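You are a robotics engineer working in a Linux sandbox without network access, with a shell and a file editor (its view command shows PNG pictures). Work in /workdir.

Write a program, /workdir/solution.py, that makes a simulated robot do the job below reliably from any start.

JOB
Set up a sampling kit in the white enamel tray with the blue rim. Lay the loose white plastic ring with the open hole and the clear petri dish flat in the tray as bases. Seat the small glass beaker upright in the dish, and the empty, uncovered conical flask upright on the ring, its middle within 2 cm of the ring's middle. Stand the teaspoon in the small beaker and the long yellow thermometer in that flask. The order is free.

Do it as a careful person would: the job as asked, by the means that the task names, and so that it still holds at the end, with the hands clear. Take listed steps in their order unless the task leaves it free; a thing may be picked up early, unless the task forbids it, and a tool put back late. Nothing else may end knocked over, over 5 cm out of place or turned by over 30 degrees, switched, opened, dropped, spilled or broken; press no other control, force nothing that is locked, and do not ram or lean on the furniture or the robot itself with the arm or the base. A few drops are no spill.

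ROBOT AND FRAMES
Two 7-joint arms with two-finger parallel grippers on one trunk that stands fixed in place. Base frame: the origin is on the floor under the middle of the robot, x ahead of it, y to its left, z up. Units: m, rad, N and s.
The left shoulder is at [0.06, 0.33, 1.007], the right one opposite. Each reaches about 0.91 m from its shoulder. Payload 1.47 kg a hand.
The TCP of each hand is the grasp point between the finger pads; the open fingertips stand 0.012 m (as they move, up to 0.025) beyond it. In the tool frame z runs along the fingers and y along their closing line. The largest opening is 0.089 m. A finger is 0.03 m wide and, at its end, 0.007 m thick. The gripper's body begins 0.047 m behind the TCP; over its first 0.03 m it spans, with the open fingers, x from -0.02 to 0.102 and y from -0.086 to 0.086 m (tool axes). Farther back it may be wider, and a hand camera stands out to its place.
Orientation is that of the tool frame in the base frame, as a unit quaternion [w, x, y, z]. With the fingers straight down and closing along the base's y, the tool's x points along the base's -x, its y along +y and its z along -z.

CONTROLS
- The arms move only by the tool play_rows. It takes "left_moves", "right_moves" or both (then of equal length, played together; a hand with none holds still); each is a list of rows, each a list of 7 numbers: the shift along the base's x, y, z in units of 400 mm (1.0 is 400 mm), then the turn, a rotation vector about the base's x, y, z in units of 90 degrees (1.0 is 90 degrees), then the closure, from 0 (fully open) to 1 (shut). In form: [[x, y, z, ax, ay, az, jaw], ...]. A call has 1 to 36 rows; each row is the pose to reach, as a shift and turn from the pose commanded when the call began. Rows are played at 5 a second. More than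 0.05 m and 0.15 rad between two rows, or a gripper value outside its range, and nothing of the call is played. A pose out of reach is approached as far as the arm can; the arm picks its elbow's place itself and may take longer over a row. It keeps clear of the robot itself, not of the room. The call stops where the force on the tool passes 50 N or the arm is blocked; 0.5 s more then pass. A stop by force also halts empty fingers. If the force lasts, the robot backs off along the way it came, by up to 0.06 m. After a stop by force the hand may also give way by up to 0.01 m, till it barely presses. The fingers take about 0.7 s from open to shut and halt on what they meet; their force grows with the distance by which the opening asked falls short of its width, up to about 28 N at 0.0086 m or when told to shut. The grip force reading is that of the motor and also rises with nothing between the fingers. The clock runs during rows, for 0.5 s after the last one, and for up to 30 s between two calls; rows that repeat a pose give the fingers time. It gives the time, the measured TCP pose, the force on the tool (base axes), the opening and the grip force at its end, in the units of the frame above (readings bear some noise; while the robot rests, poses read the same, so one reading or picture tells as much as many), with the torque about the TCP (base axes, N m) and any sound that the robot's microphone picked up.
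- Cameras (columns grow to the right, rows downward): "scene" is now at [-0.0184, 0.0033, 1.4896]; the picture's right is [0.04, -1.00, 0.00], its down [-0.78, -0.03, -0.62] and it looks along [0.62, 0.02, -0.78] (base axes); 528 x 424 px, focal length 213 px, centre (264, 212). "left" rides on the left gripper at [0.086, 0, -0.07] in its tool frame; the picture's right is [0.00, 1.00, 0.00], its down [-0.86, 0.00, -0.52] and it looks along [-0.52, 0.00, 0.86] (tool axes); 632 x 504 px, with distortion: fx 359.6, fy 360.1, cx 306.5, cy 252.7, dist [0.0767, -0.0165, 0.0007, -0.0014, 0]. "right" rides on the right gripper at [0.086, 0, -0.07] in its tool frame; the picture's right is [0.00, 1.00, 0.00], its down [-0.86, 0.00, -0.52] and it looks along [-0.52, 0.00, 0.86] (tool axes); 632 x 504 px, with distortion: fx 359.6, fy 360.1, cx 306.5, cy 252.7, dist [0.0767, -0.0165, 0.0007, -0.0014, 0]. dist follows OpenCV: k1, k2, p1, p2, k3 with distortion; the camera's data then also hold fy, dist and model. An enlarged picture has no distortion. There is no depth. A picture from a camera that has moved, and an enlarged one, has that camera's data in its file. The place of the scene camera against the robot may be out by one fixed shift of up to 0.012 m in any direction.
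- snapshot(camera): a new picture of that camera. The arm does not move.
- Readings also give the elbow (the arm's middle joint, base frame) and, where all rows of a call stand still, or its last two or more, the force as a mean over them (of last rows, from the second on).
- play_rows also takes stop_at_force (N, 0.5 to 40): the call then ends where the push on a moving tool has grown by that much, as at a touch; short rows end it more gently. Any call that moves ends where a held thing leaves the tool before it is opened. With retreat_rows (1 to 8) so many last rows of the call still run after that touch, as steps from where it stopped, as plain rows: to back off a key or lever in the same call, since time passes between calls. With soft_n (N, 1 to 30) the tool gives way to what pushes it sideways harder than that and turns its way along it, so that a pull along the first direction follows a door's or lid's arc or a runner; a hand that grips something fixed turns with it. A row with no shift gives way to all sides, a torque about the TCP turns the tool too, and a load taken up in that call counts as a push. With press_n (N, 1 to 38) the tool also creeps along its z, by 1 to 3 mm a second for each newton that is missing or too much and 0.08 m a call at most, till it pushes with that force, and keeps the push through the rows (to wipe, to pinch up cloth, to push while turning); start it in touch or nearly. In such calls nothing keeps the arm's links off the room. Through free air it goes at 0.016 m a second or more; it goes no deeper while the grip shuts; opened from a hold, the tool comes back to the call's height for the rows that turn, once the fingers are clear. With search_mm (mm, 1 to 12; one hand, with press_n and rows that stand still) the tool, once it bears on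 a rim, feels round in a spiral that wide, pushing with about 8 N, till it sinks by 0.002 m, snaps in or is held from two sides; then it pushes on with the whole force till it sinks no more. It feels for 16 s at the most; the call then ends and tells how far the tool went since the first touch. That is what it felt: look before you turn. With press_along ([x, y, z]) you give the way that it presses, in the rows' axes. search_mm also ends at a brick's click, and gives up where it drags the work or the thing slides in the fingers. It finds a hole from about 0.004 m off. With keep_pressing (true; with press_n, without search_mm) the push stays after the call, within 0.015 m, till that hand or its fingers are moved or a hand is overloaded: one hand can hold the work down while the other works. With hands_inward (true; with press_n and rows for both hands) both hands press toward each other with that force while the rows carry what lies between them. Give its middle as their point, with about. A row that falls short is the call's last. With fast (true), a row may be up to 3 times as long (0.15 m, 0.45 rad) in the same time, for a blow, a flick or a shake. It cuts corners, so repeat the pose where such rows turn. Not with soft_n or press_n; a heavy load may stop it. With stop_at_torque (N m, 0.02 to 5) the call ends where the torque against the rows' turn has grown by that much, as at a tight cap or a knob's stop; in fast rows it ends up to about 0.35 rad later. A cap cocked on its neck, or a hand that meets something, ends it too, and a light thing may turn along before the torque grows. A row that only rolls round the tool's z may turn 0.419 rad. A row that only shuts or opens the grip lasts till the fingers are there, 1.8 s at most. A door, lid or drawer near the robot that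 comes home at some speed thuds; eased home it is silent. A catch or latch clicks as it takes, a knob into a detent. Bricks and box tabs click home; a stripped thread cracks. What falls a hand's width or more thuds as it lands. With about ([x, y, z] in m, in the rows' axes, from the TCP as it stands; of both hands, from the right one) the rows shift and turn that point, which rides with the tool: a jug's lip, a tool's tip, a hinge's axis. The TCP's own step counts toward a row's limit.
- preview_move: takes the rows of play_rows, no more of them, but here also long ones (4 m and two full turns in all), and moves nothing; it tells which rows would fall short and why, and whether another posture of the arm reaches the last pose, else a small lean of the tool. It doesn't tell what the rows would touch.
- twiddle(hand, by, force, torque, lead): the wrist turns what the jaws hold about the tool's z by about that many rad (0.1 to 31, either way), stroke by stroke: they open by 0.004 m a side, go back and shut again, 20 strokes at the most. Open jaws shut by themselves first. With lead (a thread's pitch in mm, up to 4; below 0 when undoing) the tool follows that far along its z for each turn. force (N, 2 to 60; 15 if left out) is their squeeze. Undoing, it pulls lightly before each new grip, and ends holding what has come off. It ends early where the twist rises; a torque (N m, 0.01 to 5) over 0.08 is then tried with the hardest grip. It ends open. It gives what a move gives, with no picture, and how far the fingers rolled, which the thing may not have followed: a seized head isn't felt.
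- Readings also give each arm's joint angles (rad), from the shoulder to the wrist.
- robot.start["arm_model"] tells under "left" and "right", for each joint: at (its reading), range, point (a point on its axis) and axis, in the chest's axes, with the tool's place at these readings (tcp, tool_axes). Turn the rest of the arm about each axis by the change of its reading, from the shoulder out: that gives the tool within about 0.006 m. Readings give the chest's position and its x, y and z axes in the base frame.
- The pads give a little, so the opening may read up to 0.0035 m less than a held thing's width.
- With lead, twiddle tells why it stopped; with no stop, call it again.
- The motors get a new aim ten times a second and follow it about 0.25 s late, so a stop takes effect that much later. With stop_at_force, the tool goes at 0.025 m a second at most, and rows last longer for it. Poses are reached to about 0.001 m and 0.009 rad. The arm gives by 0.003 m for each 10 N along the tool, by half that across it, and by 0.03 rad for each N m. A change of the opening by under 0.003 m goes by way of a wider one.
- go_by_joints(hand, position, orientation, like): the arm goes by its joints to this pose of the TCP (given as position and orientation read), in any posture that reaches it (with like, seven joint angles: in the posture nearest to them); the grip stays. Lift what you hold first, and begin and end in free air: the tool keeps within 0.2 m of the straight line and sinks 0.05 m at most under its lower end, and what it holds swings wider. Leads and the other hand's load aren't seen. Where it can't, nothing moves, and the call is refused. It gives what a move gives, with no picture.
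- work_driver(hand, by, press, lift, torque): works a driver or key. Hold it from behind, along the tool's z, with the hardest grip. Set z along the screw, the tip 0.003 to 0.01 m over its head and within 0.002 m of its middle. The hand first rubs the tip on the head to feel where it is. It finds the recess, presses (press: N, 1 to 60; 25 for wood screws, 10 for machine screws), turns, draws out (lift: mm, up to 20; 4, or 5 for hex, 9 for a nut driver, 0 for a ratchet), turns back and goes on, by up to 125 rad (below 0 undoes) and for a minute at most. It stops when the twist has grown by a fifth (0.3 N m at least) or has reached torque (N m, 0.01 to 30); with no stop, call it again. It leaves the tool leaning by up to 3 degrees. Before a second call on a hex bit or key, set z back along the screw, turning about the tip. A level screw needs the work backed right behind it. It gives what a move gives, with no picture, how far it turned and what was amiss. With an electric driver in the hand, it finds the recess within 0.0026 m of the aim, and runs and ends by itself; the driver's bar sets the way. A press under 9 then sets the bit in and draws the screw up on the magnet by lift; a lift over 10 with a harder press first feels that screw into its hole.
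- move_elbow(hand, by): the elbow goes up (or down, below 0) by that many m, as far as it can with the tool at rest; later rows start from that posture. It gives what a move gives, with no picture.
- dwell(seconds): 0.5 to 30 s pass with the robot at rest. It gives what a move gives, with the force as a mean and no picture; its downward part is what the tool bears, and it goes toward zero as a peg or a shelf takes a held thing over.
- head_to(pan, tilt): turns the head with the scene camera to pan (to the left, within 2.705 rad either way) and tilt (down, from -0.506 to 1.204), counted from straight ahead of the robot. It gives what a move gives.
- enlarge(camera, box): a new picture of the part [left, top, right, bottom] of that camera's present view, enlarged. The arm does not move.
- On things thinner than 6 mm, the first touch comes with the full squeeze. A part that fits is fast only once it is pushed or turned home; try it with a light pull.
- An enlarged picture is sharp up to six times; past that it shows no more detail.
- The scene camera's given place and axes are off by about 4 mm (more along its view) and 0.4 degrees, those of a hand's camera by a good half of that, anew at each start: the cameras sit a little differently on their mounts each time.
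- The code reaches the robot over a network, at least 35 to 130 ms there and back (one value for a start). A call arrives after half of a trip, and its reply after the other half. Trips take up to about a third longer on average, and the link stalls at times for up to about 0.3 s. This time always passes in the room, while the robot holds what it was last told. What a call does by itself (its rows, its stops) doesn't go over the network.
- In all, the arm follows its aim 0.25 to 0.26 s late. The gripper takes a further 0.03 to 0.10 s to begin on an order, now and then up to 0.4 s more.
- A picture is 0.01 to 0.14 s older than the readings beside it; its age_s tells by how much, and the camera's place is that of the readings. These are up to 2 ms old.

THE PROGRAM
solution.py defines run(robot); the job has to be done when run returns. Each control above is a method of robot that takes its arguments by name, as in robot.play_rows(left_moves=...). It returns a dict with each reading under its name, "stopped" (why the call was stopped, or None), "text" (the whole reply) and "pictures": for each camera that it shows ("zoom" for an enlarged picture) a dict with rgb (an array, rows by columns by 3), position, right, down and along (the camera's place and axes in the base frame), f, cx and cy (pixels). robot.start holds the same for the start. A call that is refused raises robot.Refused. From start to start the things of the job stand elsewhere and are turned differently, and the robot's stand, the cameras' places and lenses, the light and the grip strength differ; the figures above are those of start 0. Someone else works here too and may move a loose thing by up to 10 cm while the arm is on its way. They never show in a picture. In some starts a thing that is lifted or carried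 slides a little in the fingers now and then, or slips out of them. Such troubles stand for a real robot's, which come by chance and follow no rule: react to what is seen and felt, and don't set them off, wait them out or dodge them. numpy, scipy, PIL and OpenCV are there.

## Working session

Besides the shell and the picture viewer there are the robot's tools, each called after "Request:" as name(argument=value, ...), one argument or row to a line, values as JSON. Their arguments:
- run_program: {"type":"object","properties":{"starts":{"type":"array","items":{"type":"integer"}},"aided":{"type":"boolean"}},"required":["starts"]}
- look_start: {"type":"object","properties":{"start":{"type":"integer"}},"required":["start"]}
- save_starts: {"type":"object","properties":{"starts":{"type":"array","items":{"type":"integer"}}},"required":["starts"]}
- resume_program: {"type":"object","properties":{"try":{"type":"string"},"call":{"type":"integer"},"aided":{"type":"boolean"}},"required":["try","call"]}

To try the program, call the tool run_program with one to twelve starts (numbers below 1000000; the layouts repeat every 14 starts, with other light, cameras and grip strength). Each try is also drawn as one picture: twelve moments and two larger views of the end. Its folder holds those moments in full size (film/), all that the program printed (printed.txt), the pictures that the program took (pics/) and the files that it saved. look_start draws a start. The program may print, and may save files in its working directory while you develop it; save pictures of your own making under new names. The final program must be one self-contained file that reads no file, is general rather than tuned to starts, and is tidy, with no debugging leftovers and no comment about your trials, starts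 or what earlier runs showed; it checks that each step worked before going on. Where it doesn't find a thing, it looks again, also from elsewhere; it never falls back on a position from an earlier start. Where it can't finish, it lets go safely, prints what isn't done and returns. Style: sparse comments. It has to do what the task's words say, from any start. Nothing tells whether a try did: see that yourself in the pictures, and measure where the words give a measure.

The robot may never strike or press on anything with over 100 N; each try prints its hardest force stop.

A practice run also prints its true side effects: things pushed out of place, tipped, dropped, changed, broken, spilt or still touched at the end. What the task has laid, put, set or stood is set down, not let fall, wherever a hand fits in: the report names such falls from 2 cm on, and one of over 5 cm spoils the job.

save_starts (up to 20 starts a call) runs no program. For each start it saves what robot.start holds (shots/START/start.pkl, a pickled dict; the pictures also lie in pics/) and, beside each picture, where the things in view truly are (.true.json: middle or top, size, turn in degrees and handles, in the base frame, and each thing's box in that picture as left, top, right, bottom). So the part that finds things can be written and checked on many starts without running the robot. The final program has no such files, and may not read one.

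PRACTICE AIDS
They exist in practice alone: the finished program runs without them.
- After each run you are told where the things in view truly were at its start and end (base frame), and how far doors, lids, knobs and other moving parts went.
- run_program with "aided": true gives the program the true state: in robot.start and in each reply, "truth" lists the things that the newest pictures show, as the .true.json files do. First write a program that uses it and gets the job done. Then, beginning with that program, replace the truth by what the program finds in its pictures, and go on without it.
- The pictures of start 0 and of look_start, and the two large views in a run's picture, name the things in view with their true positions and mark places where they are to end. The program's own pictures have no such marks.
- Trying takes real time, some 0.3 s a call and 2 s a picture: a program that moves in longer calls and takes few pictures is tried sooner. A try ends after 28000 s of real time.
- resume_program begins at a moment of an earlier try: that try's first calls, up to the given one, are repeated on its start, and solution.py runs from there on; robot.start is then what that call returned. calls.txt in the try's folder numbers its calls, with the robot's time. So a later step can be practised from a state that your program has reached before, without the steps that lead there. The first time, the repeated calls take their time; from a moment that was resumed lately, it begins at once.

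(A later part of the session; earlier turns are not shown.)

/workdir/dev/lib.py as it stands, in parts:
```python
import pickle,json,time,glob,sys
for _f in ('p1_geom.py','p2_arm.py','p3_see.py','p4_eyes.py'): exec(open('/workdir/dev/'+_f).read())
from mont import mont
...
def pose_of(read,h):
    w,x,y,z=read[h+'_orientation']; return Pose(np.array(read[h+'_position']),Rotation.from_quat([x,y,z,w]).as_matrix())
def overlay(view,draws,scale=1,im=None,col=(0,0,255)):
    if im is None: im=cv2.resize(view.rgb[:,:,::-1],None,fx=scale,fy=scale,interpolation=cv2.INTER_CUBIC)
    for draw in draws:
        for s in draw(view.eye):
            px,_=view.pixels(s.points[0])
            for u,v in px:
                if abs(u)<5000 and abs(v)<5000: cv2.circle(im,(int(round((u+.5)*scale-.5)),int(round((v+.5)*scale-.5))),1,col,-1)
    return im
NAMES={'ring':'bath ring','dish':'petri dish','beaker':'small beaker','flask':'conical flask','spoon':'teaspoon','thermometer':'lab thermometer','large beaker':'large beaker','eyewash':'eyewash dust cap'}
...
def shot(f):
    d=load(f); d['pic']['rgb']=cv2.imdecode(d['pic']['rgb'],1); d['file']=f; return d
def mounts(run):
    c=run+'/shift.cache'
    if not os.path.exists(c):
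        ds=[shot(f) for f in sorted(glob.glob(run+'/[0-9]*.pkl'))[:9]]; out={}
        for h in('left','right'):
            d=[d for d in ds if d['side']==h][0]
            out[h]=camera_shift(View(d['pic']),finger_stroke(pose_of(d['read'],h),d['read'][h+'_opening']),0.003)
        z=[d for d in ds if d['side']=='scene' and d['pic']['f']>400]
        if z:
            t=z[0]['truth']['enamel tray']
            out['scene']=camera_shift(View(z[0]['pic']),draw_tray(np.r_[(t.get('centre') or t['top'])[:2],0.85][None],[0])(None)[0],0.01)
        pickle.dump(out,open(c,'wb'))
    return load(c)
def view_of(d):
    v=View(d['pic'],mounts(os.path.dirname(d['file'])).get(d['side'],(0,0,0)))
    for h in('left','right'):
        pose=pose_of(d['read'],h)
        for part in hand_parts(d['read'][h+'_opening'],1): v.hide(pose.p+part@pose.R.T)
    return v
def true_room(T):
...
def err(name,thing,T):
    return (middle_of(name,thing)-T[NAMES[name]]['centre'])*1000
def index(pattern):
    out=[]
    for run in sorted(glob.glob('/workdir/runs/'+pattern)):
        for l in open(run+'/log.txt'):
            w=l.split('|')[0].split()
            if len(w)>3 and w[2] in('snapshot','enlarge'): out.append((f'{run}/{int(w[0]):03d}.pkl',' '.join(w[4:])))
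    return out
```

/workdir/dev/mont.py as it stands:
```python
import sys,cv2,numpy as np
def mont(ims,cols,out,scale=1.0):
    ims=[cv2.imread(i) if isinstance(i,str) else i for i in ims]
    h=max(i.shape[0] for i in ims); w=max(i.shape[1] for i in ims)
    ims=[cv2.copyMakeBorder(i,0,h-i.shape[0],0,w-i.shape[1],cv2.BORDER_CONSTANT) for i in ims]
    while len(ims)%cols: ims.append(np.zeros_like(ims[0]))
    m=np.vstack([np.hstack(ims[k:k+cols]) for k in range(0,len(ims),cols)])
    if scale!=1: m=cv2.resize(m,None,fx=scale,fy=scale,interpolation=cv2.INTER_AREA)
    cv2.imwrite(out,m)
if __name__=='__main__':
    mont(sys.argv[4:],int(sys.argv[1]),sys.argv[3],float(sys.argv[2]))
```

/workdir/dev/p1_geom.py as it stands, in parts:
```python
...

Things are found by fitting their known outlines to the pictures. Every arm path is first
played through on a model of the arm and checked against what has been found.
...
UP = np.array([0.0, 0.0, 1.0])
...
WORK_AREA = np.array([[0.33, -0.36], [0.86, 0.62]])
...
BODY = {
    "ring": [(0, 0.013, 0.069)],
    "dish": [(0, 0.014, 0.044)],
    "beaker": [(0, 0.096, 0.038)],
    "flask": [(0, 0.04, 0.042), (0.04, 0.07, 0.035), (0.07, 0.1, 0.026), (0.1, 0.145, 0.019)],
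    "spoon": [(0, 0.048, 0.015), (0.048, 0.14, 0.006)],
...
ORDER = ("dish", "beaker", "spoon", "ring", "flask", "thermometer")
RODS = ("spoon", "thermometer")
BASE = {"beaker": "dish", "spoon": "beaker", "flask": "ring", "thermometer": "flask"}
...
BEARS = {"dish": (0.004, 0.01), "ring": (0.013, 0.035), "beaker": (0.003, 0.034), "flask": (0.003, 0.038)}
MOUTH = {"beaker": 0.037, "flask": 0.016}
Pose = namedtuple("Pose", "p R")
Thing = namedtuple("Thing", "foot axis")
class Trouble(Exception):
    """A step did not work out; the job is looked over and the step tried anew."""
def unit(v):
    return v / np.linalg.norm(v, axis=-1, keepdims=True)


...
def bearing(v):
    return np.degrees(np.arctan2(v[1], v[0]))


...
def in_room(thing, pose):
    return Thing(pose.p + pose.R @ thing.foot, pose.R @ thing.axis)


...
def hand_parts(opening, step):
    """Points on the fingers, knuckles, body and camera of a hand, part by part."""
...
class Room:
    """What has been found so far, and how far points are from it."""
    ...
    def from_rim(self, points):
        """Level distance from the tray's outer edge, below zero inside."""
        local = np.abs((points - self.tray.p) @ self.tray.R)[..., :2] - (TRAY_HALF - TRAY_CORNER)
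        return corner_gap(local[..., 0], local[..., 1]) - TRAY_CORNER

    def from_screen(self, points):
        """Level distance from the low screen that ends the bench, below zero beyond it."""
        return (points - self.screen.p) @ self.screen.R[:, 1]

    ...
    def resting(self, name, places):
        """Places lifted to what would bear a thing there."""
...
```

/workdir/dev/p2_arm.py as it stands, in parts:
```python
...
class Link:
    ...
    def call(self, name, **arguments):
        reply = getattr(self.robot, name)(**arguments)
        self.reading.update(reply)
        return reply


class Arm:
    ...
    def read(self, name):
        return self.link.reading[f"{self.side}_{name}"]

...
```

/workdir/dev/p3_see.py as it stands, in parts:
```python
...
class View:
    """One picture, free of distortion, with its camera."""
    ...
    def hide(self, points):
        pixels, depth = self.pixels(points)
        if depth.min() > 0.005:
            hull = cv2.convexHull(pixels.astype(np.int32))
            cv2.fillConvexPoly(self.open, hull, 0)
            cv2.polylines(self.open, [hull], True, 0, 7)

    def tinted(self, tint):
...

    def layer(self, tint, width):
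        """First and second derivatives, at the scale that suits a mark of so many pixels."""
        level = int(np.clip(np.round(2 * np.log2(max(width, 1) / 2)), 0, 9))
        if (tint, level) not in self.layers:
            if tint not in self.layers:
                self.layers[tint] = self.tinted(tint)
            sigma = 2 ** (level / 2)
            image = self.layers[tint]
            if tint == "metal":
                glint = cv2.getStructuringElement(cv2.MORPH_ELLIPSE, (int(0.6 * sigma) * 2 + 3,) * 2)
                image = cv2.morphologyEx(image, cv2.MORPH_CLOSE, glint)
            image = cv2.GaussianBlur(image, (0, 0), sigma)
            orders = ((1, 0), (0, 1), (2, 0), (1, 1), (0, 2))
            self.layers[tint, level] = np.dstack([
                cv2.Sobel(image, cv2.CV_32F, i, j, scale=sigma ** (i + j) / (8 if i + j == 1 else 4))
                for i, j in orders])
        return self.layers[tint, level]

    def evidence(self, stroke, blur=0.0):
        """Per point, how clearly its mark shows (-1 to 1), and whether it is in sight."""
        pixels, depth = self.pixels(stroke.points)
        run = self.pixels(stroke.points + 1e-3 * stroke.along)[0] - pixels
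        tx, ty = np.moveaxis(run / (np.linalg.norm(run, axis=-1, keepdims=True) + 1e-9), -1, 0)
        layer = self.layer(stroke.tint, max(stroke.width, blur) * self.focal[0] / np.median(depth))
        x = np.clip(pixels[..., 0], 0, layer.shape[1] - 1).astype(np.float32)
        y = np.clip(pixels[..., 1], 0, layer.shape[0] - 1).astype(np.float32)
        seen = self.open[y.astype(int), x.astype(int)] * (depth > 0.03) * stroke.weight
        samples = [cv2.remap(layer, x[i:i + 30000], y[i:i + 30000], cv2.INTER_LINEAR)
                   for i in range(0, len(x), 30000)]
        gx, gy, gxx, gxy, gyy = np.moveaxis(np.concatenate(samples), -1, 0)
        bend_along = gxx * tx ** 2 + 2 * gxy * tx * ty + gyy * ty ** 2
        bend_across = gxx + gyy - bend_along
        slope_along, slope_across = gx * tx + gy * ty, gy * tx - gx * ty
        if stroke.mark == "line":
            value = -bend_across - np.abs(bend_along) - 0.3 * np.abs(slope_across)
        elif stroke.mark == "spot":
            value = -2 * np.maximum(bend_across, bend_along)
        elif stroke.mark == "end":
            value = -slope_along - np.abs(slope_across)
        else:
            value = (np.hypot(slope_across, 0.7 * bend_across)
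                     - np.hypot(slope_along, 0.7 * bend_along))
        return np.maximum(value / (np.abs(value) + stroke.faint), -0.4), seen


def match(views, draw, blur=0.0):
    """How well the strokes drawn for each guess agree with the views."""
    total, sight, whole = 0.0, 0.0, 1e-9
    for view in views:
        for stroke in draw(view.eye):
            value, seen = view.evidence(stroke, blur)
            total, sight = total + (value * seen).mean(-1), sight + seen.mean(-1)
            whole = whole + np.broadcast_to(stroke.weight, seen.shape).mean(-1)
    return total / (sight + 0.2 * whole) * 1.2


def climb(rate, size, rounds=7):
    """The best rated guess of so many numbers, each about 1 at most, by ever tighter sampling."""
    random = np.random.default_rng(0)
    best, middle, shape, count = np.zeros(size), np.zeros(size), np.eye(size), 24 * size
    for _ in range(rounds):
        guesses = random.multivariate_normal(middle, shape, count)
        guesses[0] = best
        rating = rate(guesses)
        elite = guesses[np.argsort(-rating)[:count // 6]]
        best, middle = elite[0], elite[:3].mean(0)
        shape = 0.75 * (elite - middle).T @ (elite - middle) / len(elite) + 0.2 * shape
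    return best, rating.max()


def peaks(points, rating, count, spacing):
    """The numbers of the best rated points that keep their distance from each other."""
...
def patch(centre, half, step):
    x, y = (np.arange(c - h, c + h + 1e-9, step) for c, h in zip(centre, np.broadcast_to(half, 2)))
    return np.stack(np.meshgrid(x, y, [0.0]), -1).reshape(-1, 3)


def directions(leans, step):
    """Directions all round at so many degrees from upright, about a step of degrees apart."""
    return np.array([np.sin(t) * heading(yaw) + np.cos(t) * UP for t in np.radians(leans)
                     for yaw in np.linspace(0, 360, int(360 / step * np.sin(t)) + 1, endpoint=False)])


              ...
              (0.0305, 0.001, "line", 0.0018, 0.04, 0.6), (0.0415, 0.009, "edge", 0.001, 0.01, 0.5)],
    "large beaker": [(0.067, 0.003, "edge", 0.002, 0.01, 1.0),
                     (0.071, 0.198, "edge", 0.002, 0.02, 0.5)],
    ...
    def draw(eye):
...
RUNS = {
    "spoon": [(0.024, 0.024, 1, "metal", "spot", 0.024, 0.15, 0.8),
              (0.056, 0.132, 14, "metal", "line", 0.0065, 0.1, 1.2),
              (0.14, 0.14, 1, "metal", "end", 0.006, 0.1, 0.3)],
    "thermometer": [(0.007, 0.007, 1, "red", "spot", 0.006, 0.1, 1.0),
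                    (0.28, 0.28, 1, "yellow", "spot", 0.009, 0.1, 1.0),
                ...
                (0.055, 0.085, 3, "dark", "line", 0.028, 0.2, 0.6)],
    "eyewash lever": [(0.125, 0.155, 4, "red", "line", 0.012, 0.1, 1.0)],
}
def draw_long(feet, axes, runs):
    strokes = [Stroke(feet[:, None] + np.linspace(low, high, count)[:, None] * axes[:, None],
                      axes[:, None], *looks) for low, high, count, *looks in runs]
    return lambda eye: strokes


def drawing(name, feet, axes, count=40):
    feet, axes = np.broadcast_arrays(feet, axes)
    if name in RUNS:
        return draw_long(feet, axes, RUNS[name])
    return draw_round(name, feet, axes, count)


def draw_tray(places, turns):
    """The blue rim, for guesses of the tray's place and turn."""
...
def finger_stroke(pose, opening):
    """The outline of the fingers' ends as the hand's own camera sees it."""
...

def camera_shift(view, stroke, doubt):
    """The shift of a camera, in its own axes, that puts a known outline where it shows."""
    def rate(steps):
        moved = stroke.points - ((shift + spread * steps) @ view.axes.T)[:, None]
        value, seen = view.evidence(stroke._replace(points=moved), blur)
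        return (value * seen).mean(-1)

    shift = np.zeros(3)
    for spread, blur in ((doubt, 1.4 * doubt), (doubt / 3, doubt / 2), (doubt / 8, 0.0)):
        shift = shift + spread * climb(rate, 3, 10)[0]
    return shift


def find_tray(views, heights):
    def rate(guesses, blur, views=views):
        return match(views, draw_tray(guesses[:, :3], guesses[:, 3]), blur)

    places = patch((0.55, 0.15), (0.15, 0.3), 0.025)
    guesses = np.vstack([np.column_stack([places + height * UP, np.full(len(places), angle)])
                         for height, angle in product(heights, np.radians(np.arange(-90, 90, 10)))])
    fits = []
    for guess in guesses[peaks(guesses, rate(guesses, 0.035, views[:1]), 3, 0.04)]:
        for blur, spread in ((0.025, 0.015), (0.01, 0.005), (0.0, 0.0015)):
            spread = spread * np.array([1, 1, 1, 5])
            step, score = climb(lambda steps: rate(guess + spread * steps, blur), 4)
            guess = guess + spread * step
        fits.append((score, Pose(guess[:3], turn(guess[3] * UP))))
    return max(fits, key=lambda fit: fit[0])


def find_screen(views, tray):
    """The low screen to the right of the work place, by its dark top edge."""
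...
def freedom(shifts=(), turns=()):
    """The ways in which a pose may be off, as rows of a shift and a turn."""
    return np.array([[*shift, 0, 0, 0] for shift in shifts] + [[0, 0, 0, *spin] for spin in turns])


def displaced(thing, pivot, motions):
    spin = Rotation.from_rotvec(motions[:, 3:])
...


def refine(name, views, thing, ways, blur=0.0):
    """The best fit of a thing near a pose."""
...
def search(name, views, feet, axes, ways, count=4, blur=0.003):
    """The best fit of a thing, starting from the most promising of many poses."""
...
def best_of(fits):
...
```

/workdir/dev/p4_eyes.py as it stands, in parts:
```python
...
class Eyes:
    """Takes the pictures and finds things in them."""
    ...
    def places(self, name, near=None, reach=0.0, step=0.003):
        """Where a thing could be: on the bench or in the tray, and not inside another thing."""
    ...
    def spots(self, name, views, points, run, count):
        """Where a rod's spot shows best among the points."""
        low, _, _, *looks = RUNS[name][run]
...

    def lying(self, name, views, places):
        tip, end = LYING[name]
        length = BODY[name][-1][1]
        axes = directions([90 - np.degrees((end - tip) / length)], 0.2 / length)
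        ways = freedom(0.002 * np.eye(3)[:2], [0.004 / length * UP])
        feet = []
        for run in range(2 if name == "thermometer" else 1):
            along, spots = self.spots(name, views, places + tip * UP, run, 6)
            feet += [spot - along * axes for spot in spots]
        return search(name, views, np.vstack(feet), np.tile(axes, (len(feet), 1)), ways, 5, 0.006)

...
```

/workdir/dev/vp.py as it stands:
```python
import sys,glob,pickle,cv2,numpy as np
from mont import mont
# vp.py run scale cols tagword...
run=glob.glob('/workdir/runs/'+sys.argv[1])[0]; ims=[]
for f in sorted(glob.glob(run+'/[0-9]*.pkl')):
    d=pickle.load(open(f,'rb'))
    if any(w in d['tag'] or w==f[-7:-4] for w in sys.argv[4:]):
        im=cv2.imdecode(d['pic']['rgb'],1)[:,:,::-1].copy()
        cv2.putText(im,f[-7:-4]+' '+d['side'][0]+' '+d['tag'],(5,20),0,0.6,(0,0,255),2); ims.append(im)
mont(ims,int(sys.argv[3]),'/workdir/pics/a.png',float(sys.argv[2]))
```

View /workdir/pics/a.png

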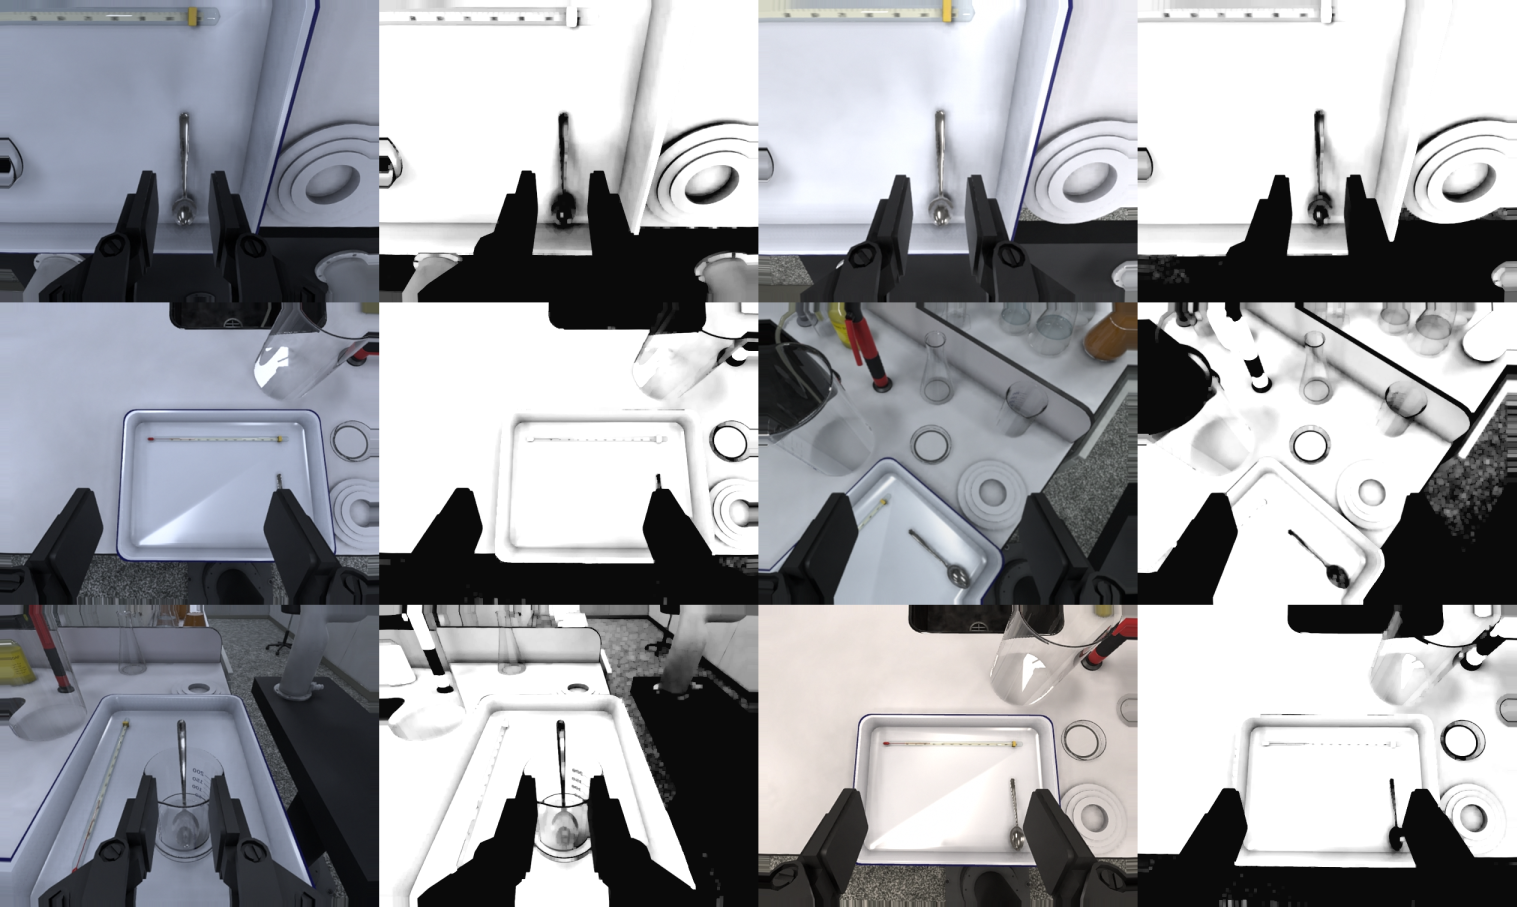

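```bash
cd /workdir/dev; python - <<'E'
s=open('p3_see.py').read()
old=s[s.index('def match('):s.index('def climb(')]
new='''def match(views, draw, blur=0.0):
    """How well the strokes drawn for each guess agree with the views; hidden parts count less."""
    total, sight = 0.0, 0.0
    for view in views:
        shown, whole = 0.0, 0.0
        for stroke in draw(view.eye):
            value, seen = view.evidence(stroke, blur)
            total, shown = total + (value * seen).mean(-1), shown + seen.mean(-1)
            whole = whole + np.broadcast_to(stroke.weight, seen.shape).mean(-1)
        sight = sight + np.sqrt(shown * whole) + 0.2 * whole
    return 1.2 * total / (sight + 1e-9)


'''
s=s.replace(old,new); open('p3_see.py','w').write(s)
E
cat > t14.py <<'E'
exec(open('lib.py').read())
name='spoon'
for f in sys.argv[1:]:
    d=shot('/workdir/runs/'+f+'.pkl'); v=view_of(d); T=d['truth']; room=true_room(T); eyes=Eyes(None,room,[])
    t=room.things[name]; c=np.array(T[NAMES[name]]['centre'])
    pl=eyes.places(name,c,0.17)
    lo,sp=eyes.spots(name,[v],pl+0.008*UP,0,12)
    print(t.foot+0.024*t.axis, T[NAMES[name]]); print(np.c_[sp,match([v],draw_long(sp,UP[None],[(0,0,1,*RUNS[name][0][3:])]))])
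    p=(t.foot+0.024*t.axis)[None]; print(match([v],draw_long(p,UP[None],[(0,0,1,*RUNS[name][0][3:])])))
E
python t14.py 008_start4/060
```

```text
[0.37  0.045 0.861] {'name': 'teaspoon', 'centre': [0.416, 0.045, 0.861], 'size': [0.14, 0.029, 0.014], 'yaw': 180.0, 'tilt': 0, 'foot_top_z': [0.854, 0.868], 'handles': [[0.436, 0.045, 0.861]]}
[[ 0.438   0.214   0.862   0.6658]
 [ 0.465  -0.104   0.858   0.6161]
 [ 0.45   -0.059   0.858   0.5336]
 [ 0.408  -0.068   0.858   0.5327]
 [ 0.465  -0.089   0.858   0.5174]
 [ 0.459  -0.119   0.858   0.5094]
 [ 0.435  -0.062   0.858   0.4628]
 [ 0.399  -0.008   0.862   0.4316]
 [ 0.393  -0.071   0.858   0.4301]
 [ 0.45   -0.098   0.858   0.3986]
 [ 0.453   0.208   0.862   0.3909]
 [ 0.558   0.037   0.862   0.381 ]]
[0.4969]
```

```bash
cd /workdir/dev; python - <<'E'
s=open('p3_see.py').read()
old=s[s.index('    def layer('):s.index('        bend_along =')]
new='''    def layer(self, tint, level):
        """First and second derivatives of a tint at one of ten scales."""
        if (tint, level) not in self.layers:
            if tint not in self.layers:
                self.layers[tint] = self.tinted(tint)
            image, sigma = self.layers[tint], 2 ** (level / 2)
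            if tint == "metal":
                glint = cv2.getStructuringElement(cv2.MORPH_ELLIPSE, (int(0.6 * sigma) * 2 + 3,) * 2)
                image = cv2.morphologyEx(image, cv2.MORPH_CLOSE, glint)
            image = cv2.GaussianBlur(image, (0, 0), sigma)
            orders = ((1, 0), (0, 1), (2, 0), (1, 1), (0, 2))
            self.layers[tint, level] = np.dstack([
                cv2.Sobel(image, cv2.CV_32F, i, j, scale=sigma ** (i + j) / (8 if i + j == 1 else 4))
                for i, j in orders])
        return self.layers[tint, level]

    def derivatives(self, tint, pixels, widths):
        """The derivatives at these pixels, each at the scale that suits its mark's width."""
        levels = np.clip(np.round(2 * np.log2(widths / 2)), 0, 9).astype(int)
        found = np.zeros((len(pixels), 5), np.float32)
        for level in np.flatnonzero(np.bincount(levels)):
            chosen = np.flatnonzero(levels == level)
            for part in np.array_split(chosen, len(chosen) // 30000 + 1):
                found[part] = cv2.remap(self.layer(tint, level), pixels[None, part].astype(np.float32),
                                        None, cv2.INTER_LINEAR)[0]
        return found.T

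    def evidence(self, stroke, blur=0.0):
        """Per point, how clearly its mark shows (-1 to 1), and whether it is in sight."""
        pixels, depth = self.pixels(stroke.points)
        x, y = (np.clip(pixels[..., i], 0, self.open.shape[1 - i] - 1).astype(int) for i in (0, 1))
        seen = (self.open[y, x] > 0) & (depth > 0.03)
        ahead = (stroke.points + 1e-3 * stroke.along)[seen]
        pixels, widths = pixels[seen], max(stroke.width, blur) * self.focal[0] / depth[seen]
        tx, ty = unit(self.pixels(ahead)[0] - pixels + 1e-9).T
        gx, gy, gxx, gxy, gyy = self.derivatives(stroke.tint, pixels, widths)
'''
s=s.replace(old,new)
s=s.replace('''        return np.maximum(value / (np.abs(value) + stroke.faint), -0.4), seen
''','''        clarity = np.zeros(seen.shape)
        clarity[seen] = np.maximum(value / (np.abs(value) + stroke.faint), -0.4)
        return clarity, seen * stroke.weight
''')
open('p3_see.py','w').write(s)
s=open('p4_eyes.py').read()
s=s.replace("places + tip * UP, run, 6)","places + tip * UP, run, 10)")
open('p4_eyes.py','w').write(s)
E
python t11.py spoon thermometer ring dish beaker flask | cut -c1-400
```

```text
spoon ready err [1.  2.4 2.5] score [0.56 0.57 0.59] false [0.39 0.48] [] 0.2s
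spoon again err [0.6 0.6 0.6] score [0.65 0.67 0.67] false [0.39 0.39] [] 0.2s
spoon at err [  8.5  80.5 101.6] score [0.37 0.37 0.44] false [0.37 0.43] [('008_start10/060', 8, (0.52)), ('008_start11/067', 4, (0.44)), ('008_start12/059', 76, (0.38)), ('008_start13/059', 102, (0.37)), ('008_start13/066', 4, (0.48)), ('008_start2/060', 8, (0.42)), ('008_start3/083', 20, (0.47)), ('008_start3/090', 24, (0.4)), ('008_start4/063', 10, (0.43)), ('008_start5/059', 4, (0.45)), ('008
thermometer ready err [2.8 3.4 3.4] score [0.75 0.76 0.77] false [0.26 0.33] [] 0.3s
thermometer at err [2.3 2.5 2.9] score [0.53 0.54 0.56] false [0.41 0.43] [] 0.3s
ring ready err [1.3 1.6 2.5] score [0.67 0.68 0.7 ] false [0.35 0.38] [] 0.5s
ring at err [1.2 2.  2. ] score [0.53 0.57 0.59] false [0.33 0.35] [] 0.3s
ring after err [1.4 1.8 2. ] score [0.65 0.66 0.69] false [0.36 0.37] [] 0.4s
dish ready err [1.3 2.3 3. ] score [0.74 0.74 0.79] false [0.2  0.24] [] 0.4s
dish again err [1.6 0.8 1.6] score [0.56 0.7  0.7 ] false [0.23 0.23] [] 0.3s
dish at err [0.9 2.1 2.3] score [0.39 0.64 0.69] false [0.15 0.23] [] 0.3s
dish after err [1.  1.4 1.6] score [0.51 0.52 0.56] false [0.13 0.14] [] 0.4s
beaker ready err [1.5 2.8 2.8] score [0.59 0.68 0.72] false [0.28 0.32] [] 0.4s
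beaker at err [1.9 3.  3. ] score [0.37 0.4  0.52] false [0.27 0.31] [] 0.4s
beaker after err [1.6 2.7 2.8] score [0.62 0.68 0.7 ] false [0.3  0.67] [] 0.5s
flask ready err [0.6 1.2 1.8] score [0.47 0.51 0.53] false [0.17 0.21] [] 0.6s
flask at err [0.6 1.2 1.3] score [0.34 0.37 0.42] false [0.29 0.33] [] 0.6s
flask after err [0.8 1.1 1.7] score [0.49 0.5  0.53] false [0.22 0.24] [] 0.7s
```

```bash
cd /workdir/dev; python vp.py 008_start5 0.6 4 "lifted b" "over" "down" "lifted f" "lifted t" "after t"
```

```text
(no output)
```

View /workdir/pics/a.png

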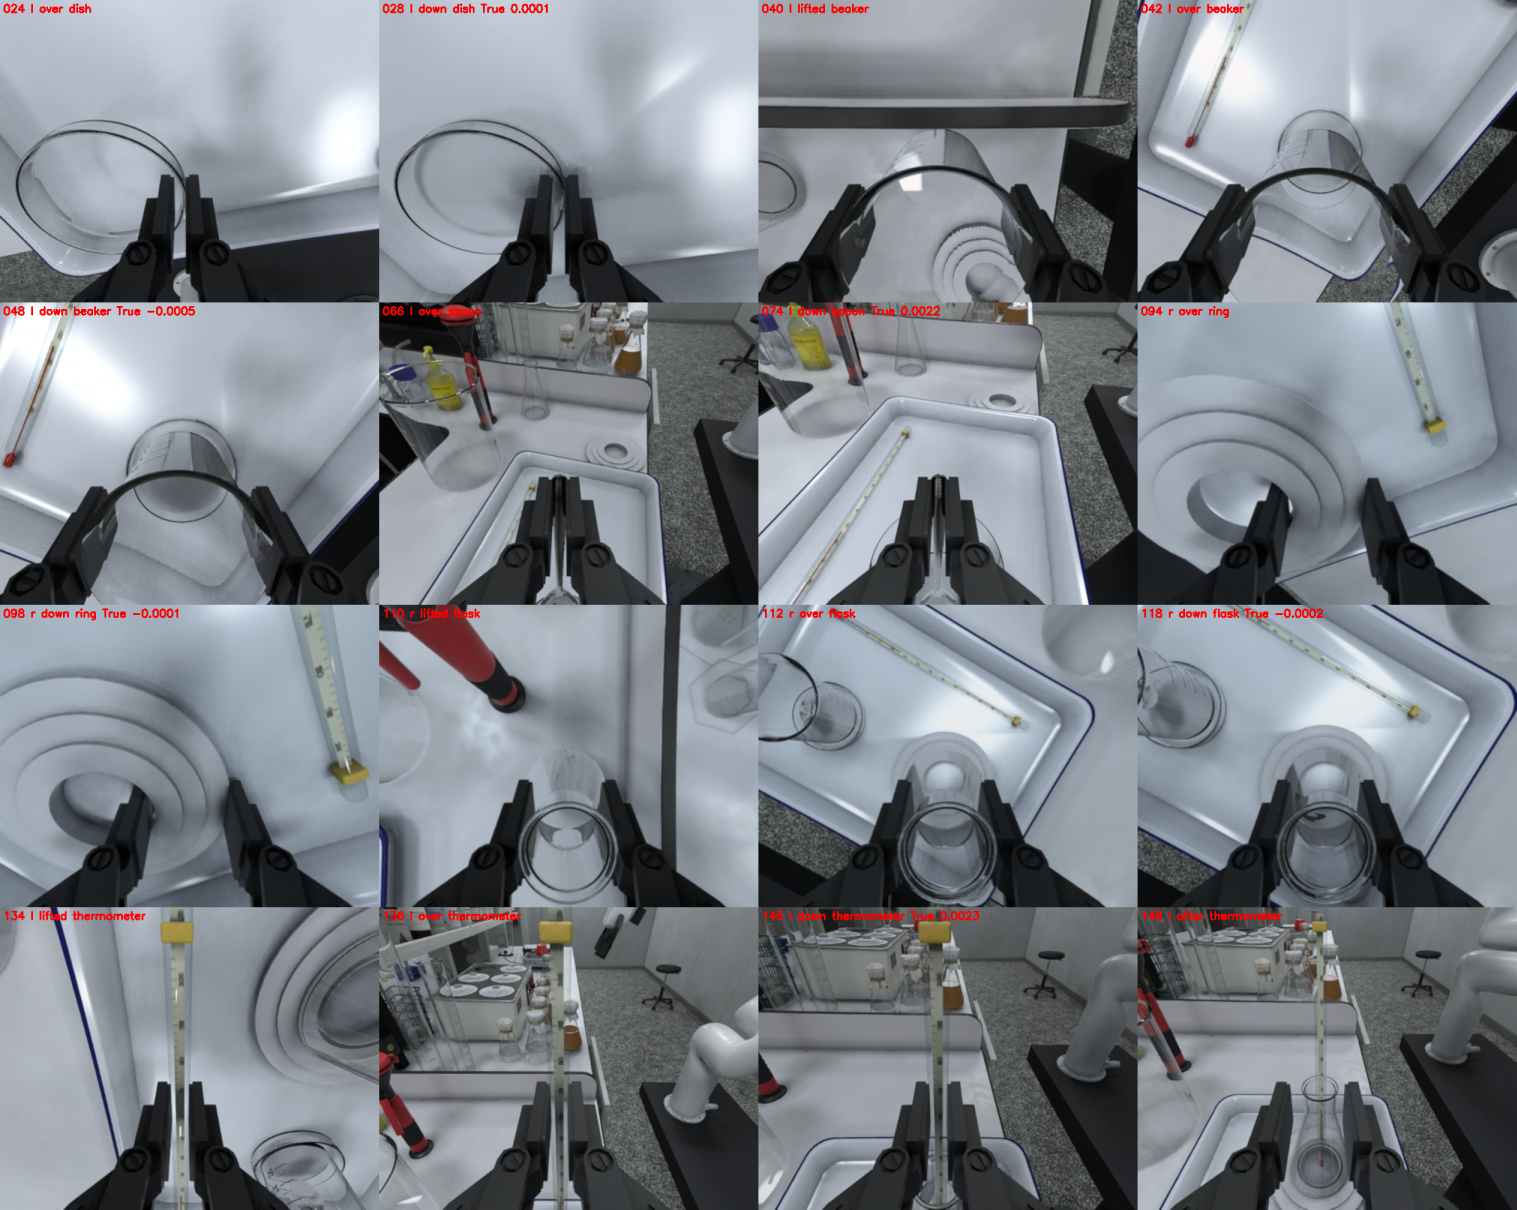

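```bash
cd /workdir/dev; python - <<'E'
s=open('p3_see.py').read()
old=s[s.index('def camera_shift('):s.index('def find_tray(')]
new='''def camera_shift(sightings, doubt):
    """The shift of a camera, in its own axes, that puts known outlines where its views show them."""
    def rate(steps):
        rating = 0.0
        for view, stroke in sightings:
            moved = stroke.points - ((shift + spread * steps) @ view.axes.T)[:, None]
            rating = rating + np.prod(view.evidence(stroke._replace(points=moved), blur), 0).mean(-1)
        return rating

    shift = np.zeros(3)
    for spread, blur in ((doubt, 1.4 * doubt), (doubt / 3, doubt / 2), (doubt / 8, 0.0)):
        shift = shift + spread * climb(rate, 3, 10)[0]
    return shift


'''
s=s.replace(old,new); open('p3_see.py','w').write(s)
s=open('lib.py').read()
s=s.replace("""            d=[d for d in ds if d['side']==h][0]
            out[h]=camera_shift(View(d['pic']),finger_stroke(pose_of(d['read'],h),d['read'][h+'_opening']),0.003)""",
"""            out[h]=camera_shift([(View(d['pic']),finger_stroke(pose_of(d['read'],h),d['read'][h+'_opening'])) for d in ds if d['side']==h and d['read'][h+'_opening']>0.085][:3],0.003)""")
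s=s.replace("camera_shift(View(z[0]['pic']),draw_tray(np.r_[(t.get('centre') or t['top'])[:2],0.85][None],[0])(None)[0],0.01)","camera_shift([(View(z[0]['pic']),draw_tray(np.r_[(t.get('centre') or t['top'])[:2],0.85][None],[0])(None)[0])],0.01)")
open('lib.py','w').write(s)
E
cat > t15.py <<'E'
exec(open('lib.py').read())
for run in sorted(glob.glob('/workdir/runs/00[78]_*')):
    ds=[shot(f) for f in sorted(glob.glob(run+'/[0-9]*.pkl'))]; ds=[d for d in ds if d['tag']=='survey' or 'watch' in d['tag']]
    for h in ('left','right'):
        S=[(View(d['pic']),finger_stroke(pose_of(d['read'],h),d['read'][h+'_opening'])) for d in ds if d['side']==h and d['read'][h+'_opening']>0.085][:4]
        print(run[-7:],h[0],*[np.round(camera_shift([s],0.003)*1000,1) for s in S[:3]],'|',np.round(camera_shift(S,0.003)*1000,1))
E
python t15.py | head -16
```

```text
_start0 l [-0.5 -1.5  0.3] [-0.3 -0.9 -0.4] [-0.4 -0.8 -0.4] | [-0.4 -1.2 -0. ]
_start0 r [ 3.  -1.5  2.8] [ 2.8 -1.4  3.2] | [ 2.9 -1.4  3. ]
_start1 l [1.1 0.6 2. ] [0.3 0.2 2.7] | [0.7 0.4 2.2]
_start1 r [ 0.6 -1.3  6. ] [ 0.9 -1.4  5.4] | [ 0.8 -1.4  5.7]
start10 l [ 2.  -1.3  4.1] [ 1.4 -0.9  3.9] [ 1.7 -1.5  3.7] | [ 1.7 -1.2  3.8]
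start10 r [-0.7 -1.1  3.5] [-0.6 -1.4  3.1] [-0.8 -0.8  3.7] | [-0.7 -1.1  3.4]
start11 l [-2.5  1.5 -3.9] [-2.2  1.6 -3.6] [-2.7  1.1 -3.7] | [-2.5  1.6 -3.7]
start11 r [-1.1  1.5  1.7] [-1.2  2.2  1.7] [-1.3  1.8  1.6] | [-1.1  1.9  1.6]
start12 l [ 0.5 -2.  -0.2] [-0.3 -1.3 -0.3] [ 0.5 -1.8 -0.4] | [ 0.1 -1.7 -0.4]
start12 r [ 0.2 -2.   3.6] [-0.4 -2.2  4.3] [-0.  -2.4  3.7] | [-0.  -2.2  3.8]
start13 l [-3.2  2.  -3.8] [-2.5  2.6 -4.5] [-2.9  1.6 -3.8] | [-2.7  2.2 -4.1]
start13 r [-2.8  0.7  1.4] [-2.4  1.4  1.8] [-3.3  1.2  1.2] | [-2.9  1.1  1.2]
_start2 l [-1.  -1.4  1.9] [-0.2 -1.2  1.4] [-0.5 -1.2  1.8] | [-0.3 -1.1  1.7]
_start2 r [ 3.  -2.5  3.8] [ 2.6 -2.2  4.1] [ 2.  -2.1  3.3] | [ 2.5 -2.2  4.1]
_start3 l [0.5 0.2 2.6] [1.7 0.3 2.1] [0.4 0.1 1.6] | [0.9 0.5 2.9]
_start3 r [-1.6  1.8  0.1] [-1.4  2.7  0.1] [-0.9  2.1 -0.1] | [-1.4  2.3  0. ]
```

```bash
cd /workdir/dev; python - <<'E'
s=open('p3_see.py').read()
old=s[s.index('def camera_shift('):s.index('def find_tray(')]
new='''def camera_shift(view, stroke, doubt):
    """The shift of a camera, in its own axes, that puts a known outline where it shows."""
    def rate(steps):
        moved = stroke.points - ((shift + spread * steps) @ view.axes.T)[:, None]
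        value, seen = view.evidence(stroke._replace(points=moved), blur)
        return (value * seen).mean(-1)

    shift = np.zeros(3)
    for spread, blur in ((doubt, 1.4 * doubt), (doubt / 3, doubt / 2), (doubt / 8, 0.0)):
        shift = shift + spread * climb(rate, 3, 10)[0]
    return shift


'''
s=s.replace(old,new); open('p3_see.py','w').write(s)
s=open('lib.py').read()
s=s.replace("""camera_shift([(View(d['pic']),finger_stroke(pose_of(d['read'],h),d['read'][h+'_opening'])) for d in ds if d['side']==h and d['read'][h+'_opening']>0.085][:3],0.003)""",
"""np.mean([camera_shift(View(d['pic']),finger_stroke(pose_of(d['read'],h),d['read'][h+'_opening']),0.003) for d in ds if d['side']==h and d['read'][h+'_opening']>0.085][:3],0)""")
s=s.replace("camera_shift([(View(z[0]['pic']),draw_tray(np.r_[(t.get('centre') or t['top'])[:2],0.85][None],[0])(None)[0])],0.01)","camera_shift(View(z[0]['pic']),draw_tray(np.r_[(t.get('centre') or t['top'])[:2],0.85][None],[0])(None)[0],0.01)")
open('lib.py','w').write(s)
E
rm -f ../runs/*/shift.cache
cat > p4_eyes.py <<'E'


LEVEL = freedom(0.0015 * np.eye(3)[:2])
# The least score that counts as having found a thing.
SURE = {"ring": 0.3, "dish": 0.27, "beaker": 0.27, "flask": 0.22, "spoon": 0.3, "thermometer": 0.3,
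        "large beaker": 0.15, "eyewash": 0.25}
# How high the two ends of a thing's axis are when it lies.
LYING = {"spoon": (0.008, 0.004), "thermometer": (0.005, 0.0055)}


def loose(name):
    angle = 0.003 / max(BODY[name][-1][1], 0.08)
    return freedom(0.002 * np.eye(3), angle * np.eye(3))


class Eyes:
    """Takes the pictures and finds things in them."""

    def __init__(self, link, room, arms):
        self.link, self.room, self.arms = link, room, arms
        self.shifts = {"left": [], "right": [], "scene": []}
        self.head = None

    def view(self, picture, camera):
        view = View(picture, np.mean(self.shifts[camera], axis=0))
        for arm in self.arms:
            pose = arm.pose
            for part in hand_parts(arm.read("opening"), 1):
                view.hide(pose.p + part @ pose.R.T)
        return view

    def shoot(self, arm):
        """A view from a hand; the first few set the camera right by the fingers."""
        picture = self.link.call("snapshot", camera=arm.side)["pictures"][arm.side]
        if len(self.shifts[arm.side]) < 3:
            fingers = finger_stroke(arm.pose, arm.read("opening"))
            self.shifts[arm.side].append(camera_shift(View(picture), fingers, 0.003))
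        return self.view(picture, arm.side)

    def zoom(self, point, half):
        centre, depth = self.head.pixels(point)
        half = self.head.focal * half * np.array([1, 0.8]) / depth
        box = [*(centre - half).tolist(), *(centre + half).tolist()]
        return self.link.call("enlarge", camera="scene", box=box)["pictures"]["zoom"]

    def overview(self, point, half=0.2):
        """The head's enlarged view round a point; the camera is set right by the tray's rim."""
        if self.head is None:
            tray = self.room.tray
            self.link.call("head_to", pan=np.radians(bearing(tray.p)), tilt=0.8)
            self.head = View(self.link.call("snapshot", camera="scene")["pictures"]["scene"])
            rim = draw_tray(tray.p[None], [np.radians(bearing(tray.R[:, 0]))])(None)[0]
            self.shifts["scene"].append(camera_shift(View(self.zoom(tray.p, 0.26)), rim, 0.01))
        return self.view(self.zoom(point, half), "scene")

    def places(self, name, near=None, reach=0.0, step=0.003):
        """Where a thing could be: on the bench or in the tray, and not inside another thing."""
        room = self.room
        low, high = WORK_AREA
        if near is not None:
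            low, high = np.maximum(low, near[:2] - reach), np.minimum(high, near[:2] + reach)
        places = room.resting(name, patch((low + high) / 2, (high - low) / 2, step))
        radius = BODY[name][0][2]
        free = room.from_screen(places) > radius - 0.005
        for other, thing in room.things.items():
            stacked = name == BASE.get(other) or other in (name, BASE.get(name))
            if other in ORDER and not (stacked or other in RODS or name in RODS):
                span = np.linalg.norm((places - thing.foot)[:, :2], axis=1)
                free &= span > max(radius, BODY[other][0][2])
        return places[free]

    def standing(self, name, views, places):
        fit = search(name, views, places, UP, LEVEL)
        return fit._replace(thing=Thing(self.room.resting(name, fit.thing.foot), UP)) if fit.thing else fit

    def lying(self, name, views, places):
        """The best fit of a lying rod, starting from where its spots show best."""
        tip, end = LYING[name]
        length, points = BODY[name][-1][1], places + tip * UP
        axes = directions([90 - np.degrees((end - tip) / length)], 0.2 / length)
        feet = []
        for along, _, _, *looks in RUNS[name]:
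            if "spot" in looks:
                rating = match(views, draw_long(points, UP[None], [(0, 0, 1, *looks)]))
                feet += [points[i] - along * axes for i in peaks(points, rating, 10, 0.015)]
        ways = freedom(0.002 * np.eye(3)[:2], [0.004 / length * UP])
        return search(name, views, np.vstack(feet), np.tile(axes, (len(feet), 1)), ways, 5, 0.006)

    def in_vessel(self, name, views):
        """The best fit of a rod that stands in its vessel and leans on the mouth."""
        base = BASE[name]
        vessel, (floor, radius) = self.room.things[base], BEARS[base]
        feet = patch((0, 0), radius, 0.005)
        feet = feet[np.linalg.norm(feet, axis=1) < radius] + floor * UP
        mouth = directions([90], 0.2 / MOUTH[base]) * (MOUTH[base] - 0.004) + BODY[base][-1][1] * UP
        axes = unit(mouth - feet[:, None]).reshape(-1, 3)
        feet = vessel.foot + np.repeat(feet, len(mouth), axis=0)
        return search(name, views, feet, axes, loose(name)[[0, 1, 3, 4]])

    def in_hand(self, name, views, pose, held):
        """The best fit of a held thing, which may have slid and turned between the pads."""
        thing, (x, y, z) = in_room(held, pose), pose.R.T
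        pivot = thing.foot + (pose.p - thing.foot) @ thing.axis * thing.axis
        slides, angles = np.arange(-0.021, 0.022, 0.003), np.radians(np.arange(-21, 22, 1.5))
        motions = np.array([[*(a * x + b * z), *(c * y)] for a, b, c in product(slides, slides, angles)])
        ways = freedom([0.0015 * x, 0.0015 * z, 0.0005 * y], [0.012 * y, 0.005 * np.cross(y, thing.axis)])
        stayed = refine(name, views, thing, ways)
        moved = search(name, views, *displaced(thing, pivot, motions), ways)
        return moved if moved.score > stayed.score + 0.03 else stayed

    def find(self, name, views, near=None, reach=0.0):
        places = self.places(name, near, reach + (BODY[name][-1][1] / 2 if name in RODS else 0))
        if name not in RODS:
            return self.standing(name, views, places)
        fits = [self.lying(name, views, places)]
        if BASE[name] in self.room.things:
            fits.append(self.in_vessel(name, views))
        return best_of(fits)

    def furnish(self, views):
        """Finds the tray, and with it the bench, and what stands in the arms' way."""
        room = self.room
        heights = np.arange(0.75, 0.96, 0.025) if room.tray is None else [room.bench]
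        score, tray = find_tray(views, heights)
        if score < 0.25:
            raise Trouble("the tray is not to be seen")
        if room.tray is None:
            room.bench = tray.p[2]
            room.screen = find_screen(views, tray)[1]
            for name in ("eyewash", "large beaker"):
                places = self.places(name, step=0.006)
                fit = self.standing(name, views, places[room.from_rim(places) > BODY[name][0][2]])
                if fit.score > SURE[name]:
                    room.things[name] = fit.thing
            if "eyewash" in room.things:
                places = room.things["eyewash"].foot + 0.04 * directions([90], 10)
                room.things["eyewash lever"] = self.standing("eyewash lever", views, places).thing
        room.tray = Pose(np.r_[tray.p[:2], room.bench], tray.R)
        return score
E
cat > t16.py <<'E'
exec(open('lib.py').read())
for run in sorted(glob.glob('/workdir/runs/'+sys.argv[1])):
    ds=[d for d in (shot(f) for f,t in index(os.path.basename(run)) if t=='survey')]
    n=int(sys.argv[3]) if len(sys.argv)>3 else 4
    ds=ds[:n] if sys.argv[2]=='first' else ds[-n:]
    vs=[view_of(d) for d in ds]; T=ds[-1]['truth']; room=Room(); eyes=Eyes(None,room,[]); t0=time.time()
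    sc=eyes.furnish(vs); tr=true_room(T); mm=lambda v:' '.join('%.0f'%x for x in v*1000)
    out=f"{run[-7:]} tray {sc:.2f} [{mm(room.tray.p-tr.tray.p)}] {bearing(room.tray.R[:,0]):.1f} scr [{mm(np.array([tr.from_screen(room.screen.p)]))}] {bearing(room.screen.R[:,0]):.1f}"
    for k in ('eyewash','eyewash lever','large beaker'): out+=f" {k[-5:]} [{mm((room.things[k].foot-tr.things[k].foot)[:2])}]" if k in room.things else f' {k} NONE'
    for name in ('ring','dish','flask','beaker','spoon','thermometer'):
        fit=eyes.find(name,vs); room.things[name]=fit.thing
        out+=f" | {name[:2]} {fit.score:.2f} [{mm(err(name,fit.thing,T))}]"
    print(out,'%.0fs'%(time.time()-t0),flush=True)
E
python t16.py '00[78]_*' first
```

```text
Traceback (most recent call last):
  File "/workdir/dev/t16.py", line 7, in <module>
    sc=eyes.furnish(vs); tr=true_room(T); mm=lambda v:' '.join('%.0f'%x for x in v*1000)
  File "<string>", line 131, in furnish
  File "<string>", line 62, in places
  File "<string>", line 212, in resting
  File "<string>", line 208, in ground
  File "<string>", line 200, in from_rim
AttributeError: 'NoneType' object has no attribute 'p'
```

```bash
cd /workdir/dev; python - <<'E'
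s=open('p4_eyes.py').read()
s=s.replace('''        if room.tray is None:
            room.bench = tray.p[2]
            room.screen = find_screen(views, tray)[1]
''','''        room.bench = room.bench or tray.p[2]
        room.tray = Pose(np.r_[tray.p[:2], room.bench], tray.R)
        if room.screen is None:
            room.screen = find_screen(views, tray)[1]
''').replace('''        room.tray = Pose(np.r_[tray.p[:2], room.bench], tray.R)
        return score''','''        return score''')
open('p4_eyes.py','w').write(s)
E
python t16.py '00[78]_*' first
```

```text
_start0 tray 0.30 [1 1 -1] 0.1 scr [-2] -0.2 ewash [1 2] lever [-2 1] eaker [-1 -2] | ri 0.69 [437 1032 -518] | di 0.65 [1057 949 -1018] | fl 0.41 [-548 1385 -518] | be 0.63 [517 495 -1018] | sp 0.40 [602 -674 -1332] | th 0.51 [1275 1880 -1234] 34s
_start1 tray 0.27 [0 -0 -1] -0.2 scr [-2] 0.2 ewash [-1 2] lever [-10 4] eaker [-371 -226] | ri 0.70 [-67 531 -77] | di 0.54 [-155 1432 -577] | fl 0.36 [-74 2158 -77] | be 0.49 [45 154 -577] | sp 0.42 [48 -73 -892] | th 0.48 [1060 952 -794] 33sTraceback (most recent call last):
  File "/workdir/dev/t16.py", line 7, in <module>
    sc=eyes.furnish(vs); tr=true_room(T); mm=lambda v:' '.join('%.0f'%x for x in v*1000)
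  File "<string>", line 126, in furnish
Trouble: the tray is not to be seen
```

```bash
cd /workdir/dev; sed -i 's/if score < 0.25:/if score < 0.12:/' p4_eyes.py; sed -i 's/{mm(err(name,fit.thing,T))}/{mm(err(name,fit.thing,T)\/1000)}/' t16.py; cat > t17.py <<'E'
exec(open('lib.py').read())
ims=[]
for r in sys.argv[1:]:
    ds=[shot(f) for f,t in index(r) if t=='survey'][:4]; T=ds[-1]['truth']; room=true_room(T)
    print(T.get('large beaker'))
    for d in ds:
        v=view_of(d); t=room.things['large beaker']
        dr=drawing('large beaker',t.foot[None],UP[None]); dt=draw_tray(room.tray.p[None],[0])
        print([round(float((a*b).sum()/(b.sum()+1e-9)),2) for a,b in map(v.evidence,dr(v.eye)+dt(0))])
        ims.append(overlay(v,[dr]))
mont(ims,4,'/workdir/pics/a.png',0.62)
E
python t17.py 007_start1 008_start10; python -m cProfile -s cumtime t16.py 007_start1 first | head -40 | cut -c1-150
```

```text
None
[0.49, 0.0, 0.52, 0.23]
[0.37, 0.0, 0.44, 0.3]
[0.5, 0.0, 0.6, 0.6]
[0.52, 0.0, 0.52, 0.54]
{'name': 'large beaker', 'centre': [0.736, 0.113, 0.95], 'size': [0.148, 0.144, 0.199], 'yaw': -168.0, 'tilt': 0, 'foot_top_z': [0.85, 1.049]}
[0.44, 0.83, 0.67, 0.19]
[0.43, 0.78, 0.62, 0.54]
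[0.51, 0.91, 0.75, 0.33]
[0.34, 0.84, 0.55, 0.23]
_start1 tray 0.27 [0 -0 -1] -0.2 scr [-2] 0.2 ewash [-1 2] lever [-10 4] eaker [-371 -226] | ri 0.70 [-0 1 -0] | di 0.54 [-0 1 -1] | fl 0.36 [-0 2 -0]
         1505271 function calls (1486370 primitive calls) in 32.873 seconds

   Ordered by: cumulative time

   ncalls  tottime  percall  cumtime  percall filename:lineno(function)
    384/1    0.028    0.000   32.882   32.882 {built-in method builtins.exec}
        1    0.001    0.001   32.882   32.882 t16.py:1(<module>)
      442    0.343    0.001   31.060    0.070 <string>:110(match)
     5757    8.187    0.001   26.544    0.005 <string>:84(evidence)
       11    0.007    0.001   25.305    2.300 <string>:322(search)
        6    0.000    0.000   24.652    4.109 <string>:111(find)
        7    0.000    0.000   22.432    3.205 <string>:72(standing)
       16    0.019    0.001   20.118    1.257 <string>:324(rate)
     5757    2.747    0.000    8.473    0.001 <string>:73(derivatives)
        1    0.001    0.001    7.481    7.481 <string>:120(furnish)
    11586    7.423    0.001    7.423    0.001 <string>:29(pixels)
       55    0.066    0.001    6.494    0.118 <string>:123(climb)
6744/2468    0.009    0.000    5.154    0.002 {built-in method builtins.max}
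       13    0.000    0.000    5.149    0.396 <string>:339(best_of)
       57    0.001    0.000    5.148    0.090 <string>:335(<genexpr>)
       46    0.002    0.000    5.147    0.112 <string>:312(refine)
      302    0.007    0.000    4.978    0.016 <string>:314(rate)
        1    0.002    0.002    3.965    3.965 <string>:275(find_tray)
       64    0.005    0.000    3.914    0.061 <string>:276(rate)
      716    2.601    0.004    2.934    0.004 <string>:178(draw)
     5764    0.033    0.000    2.783    0.000 <string>:57(layer)
        2    0.002    0.001    2.734    1.367 <string>:76(lying)
     5772    1.931    0.000    1.931    0.000 {remap}
    27963    1.917    0.000    1.917    0.000 {method 'reduce' of 'numpy.ufunc' objects}
       56    0.004    0.000    1.782    0.032 __init__.py:1(<module>)
     5759    0.410    0.000    1.574    0.000 <string>:56(unit)
        2    0.001    0.001    1.488    0.744 <string>:89(in_vessel)
        1    0.003    0.003    1.427    1.427 <string>:292(find_screen)
       63    0.001    0.000    1.314    0.021 <string>:286(<lambda>)
     6485    0.246    0.000    1.221    0.000 _linalg.py:2623(norm)
    17636    0.043    0.000    1.012    0.000 {method 'mean' of 'numpy.ndarray' objects}
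    17656    0.212    0.000    0.971    0.000 _methods.py:117(_mean)
    47119    0.086    0.000    0.868    0.000 fromnumeric.py:51(_wrapfunc)
       20    0.303    0.015    0.834    0.042 <string>:41(tinted)
```

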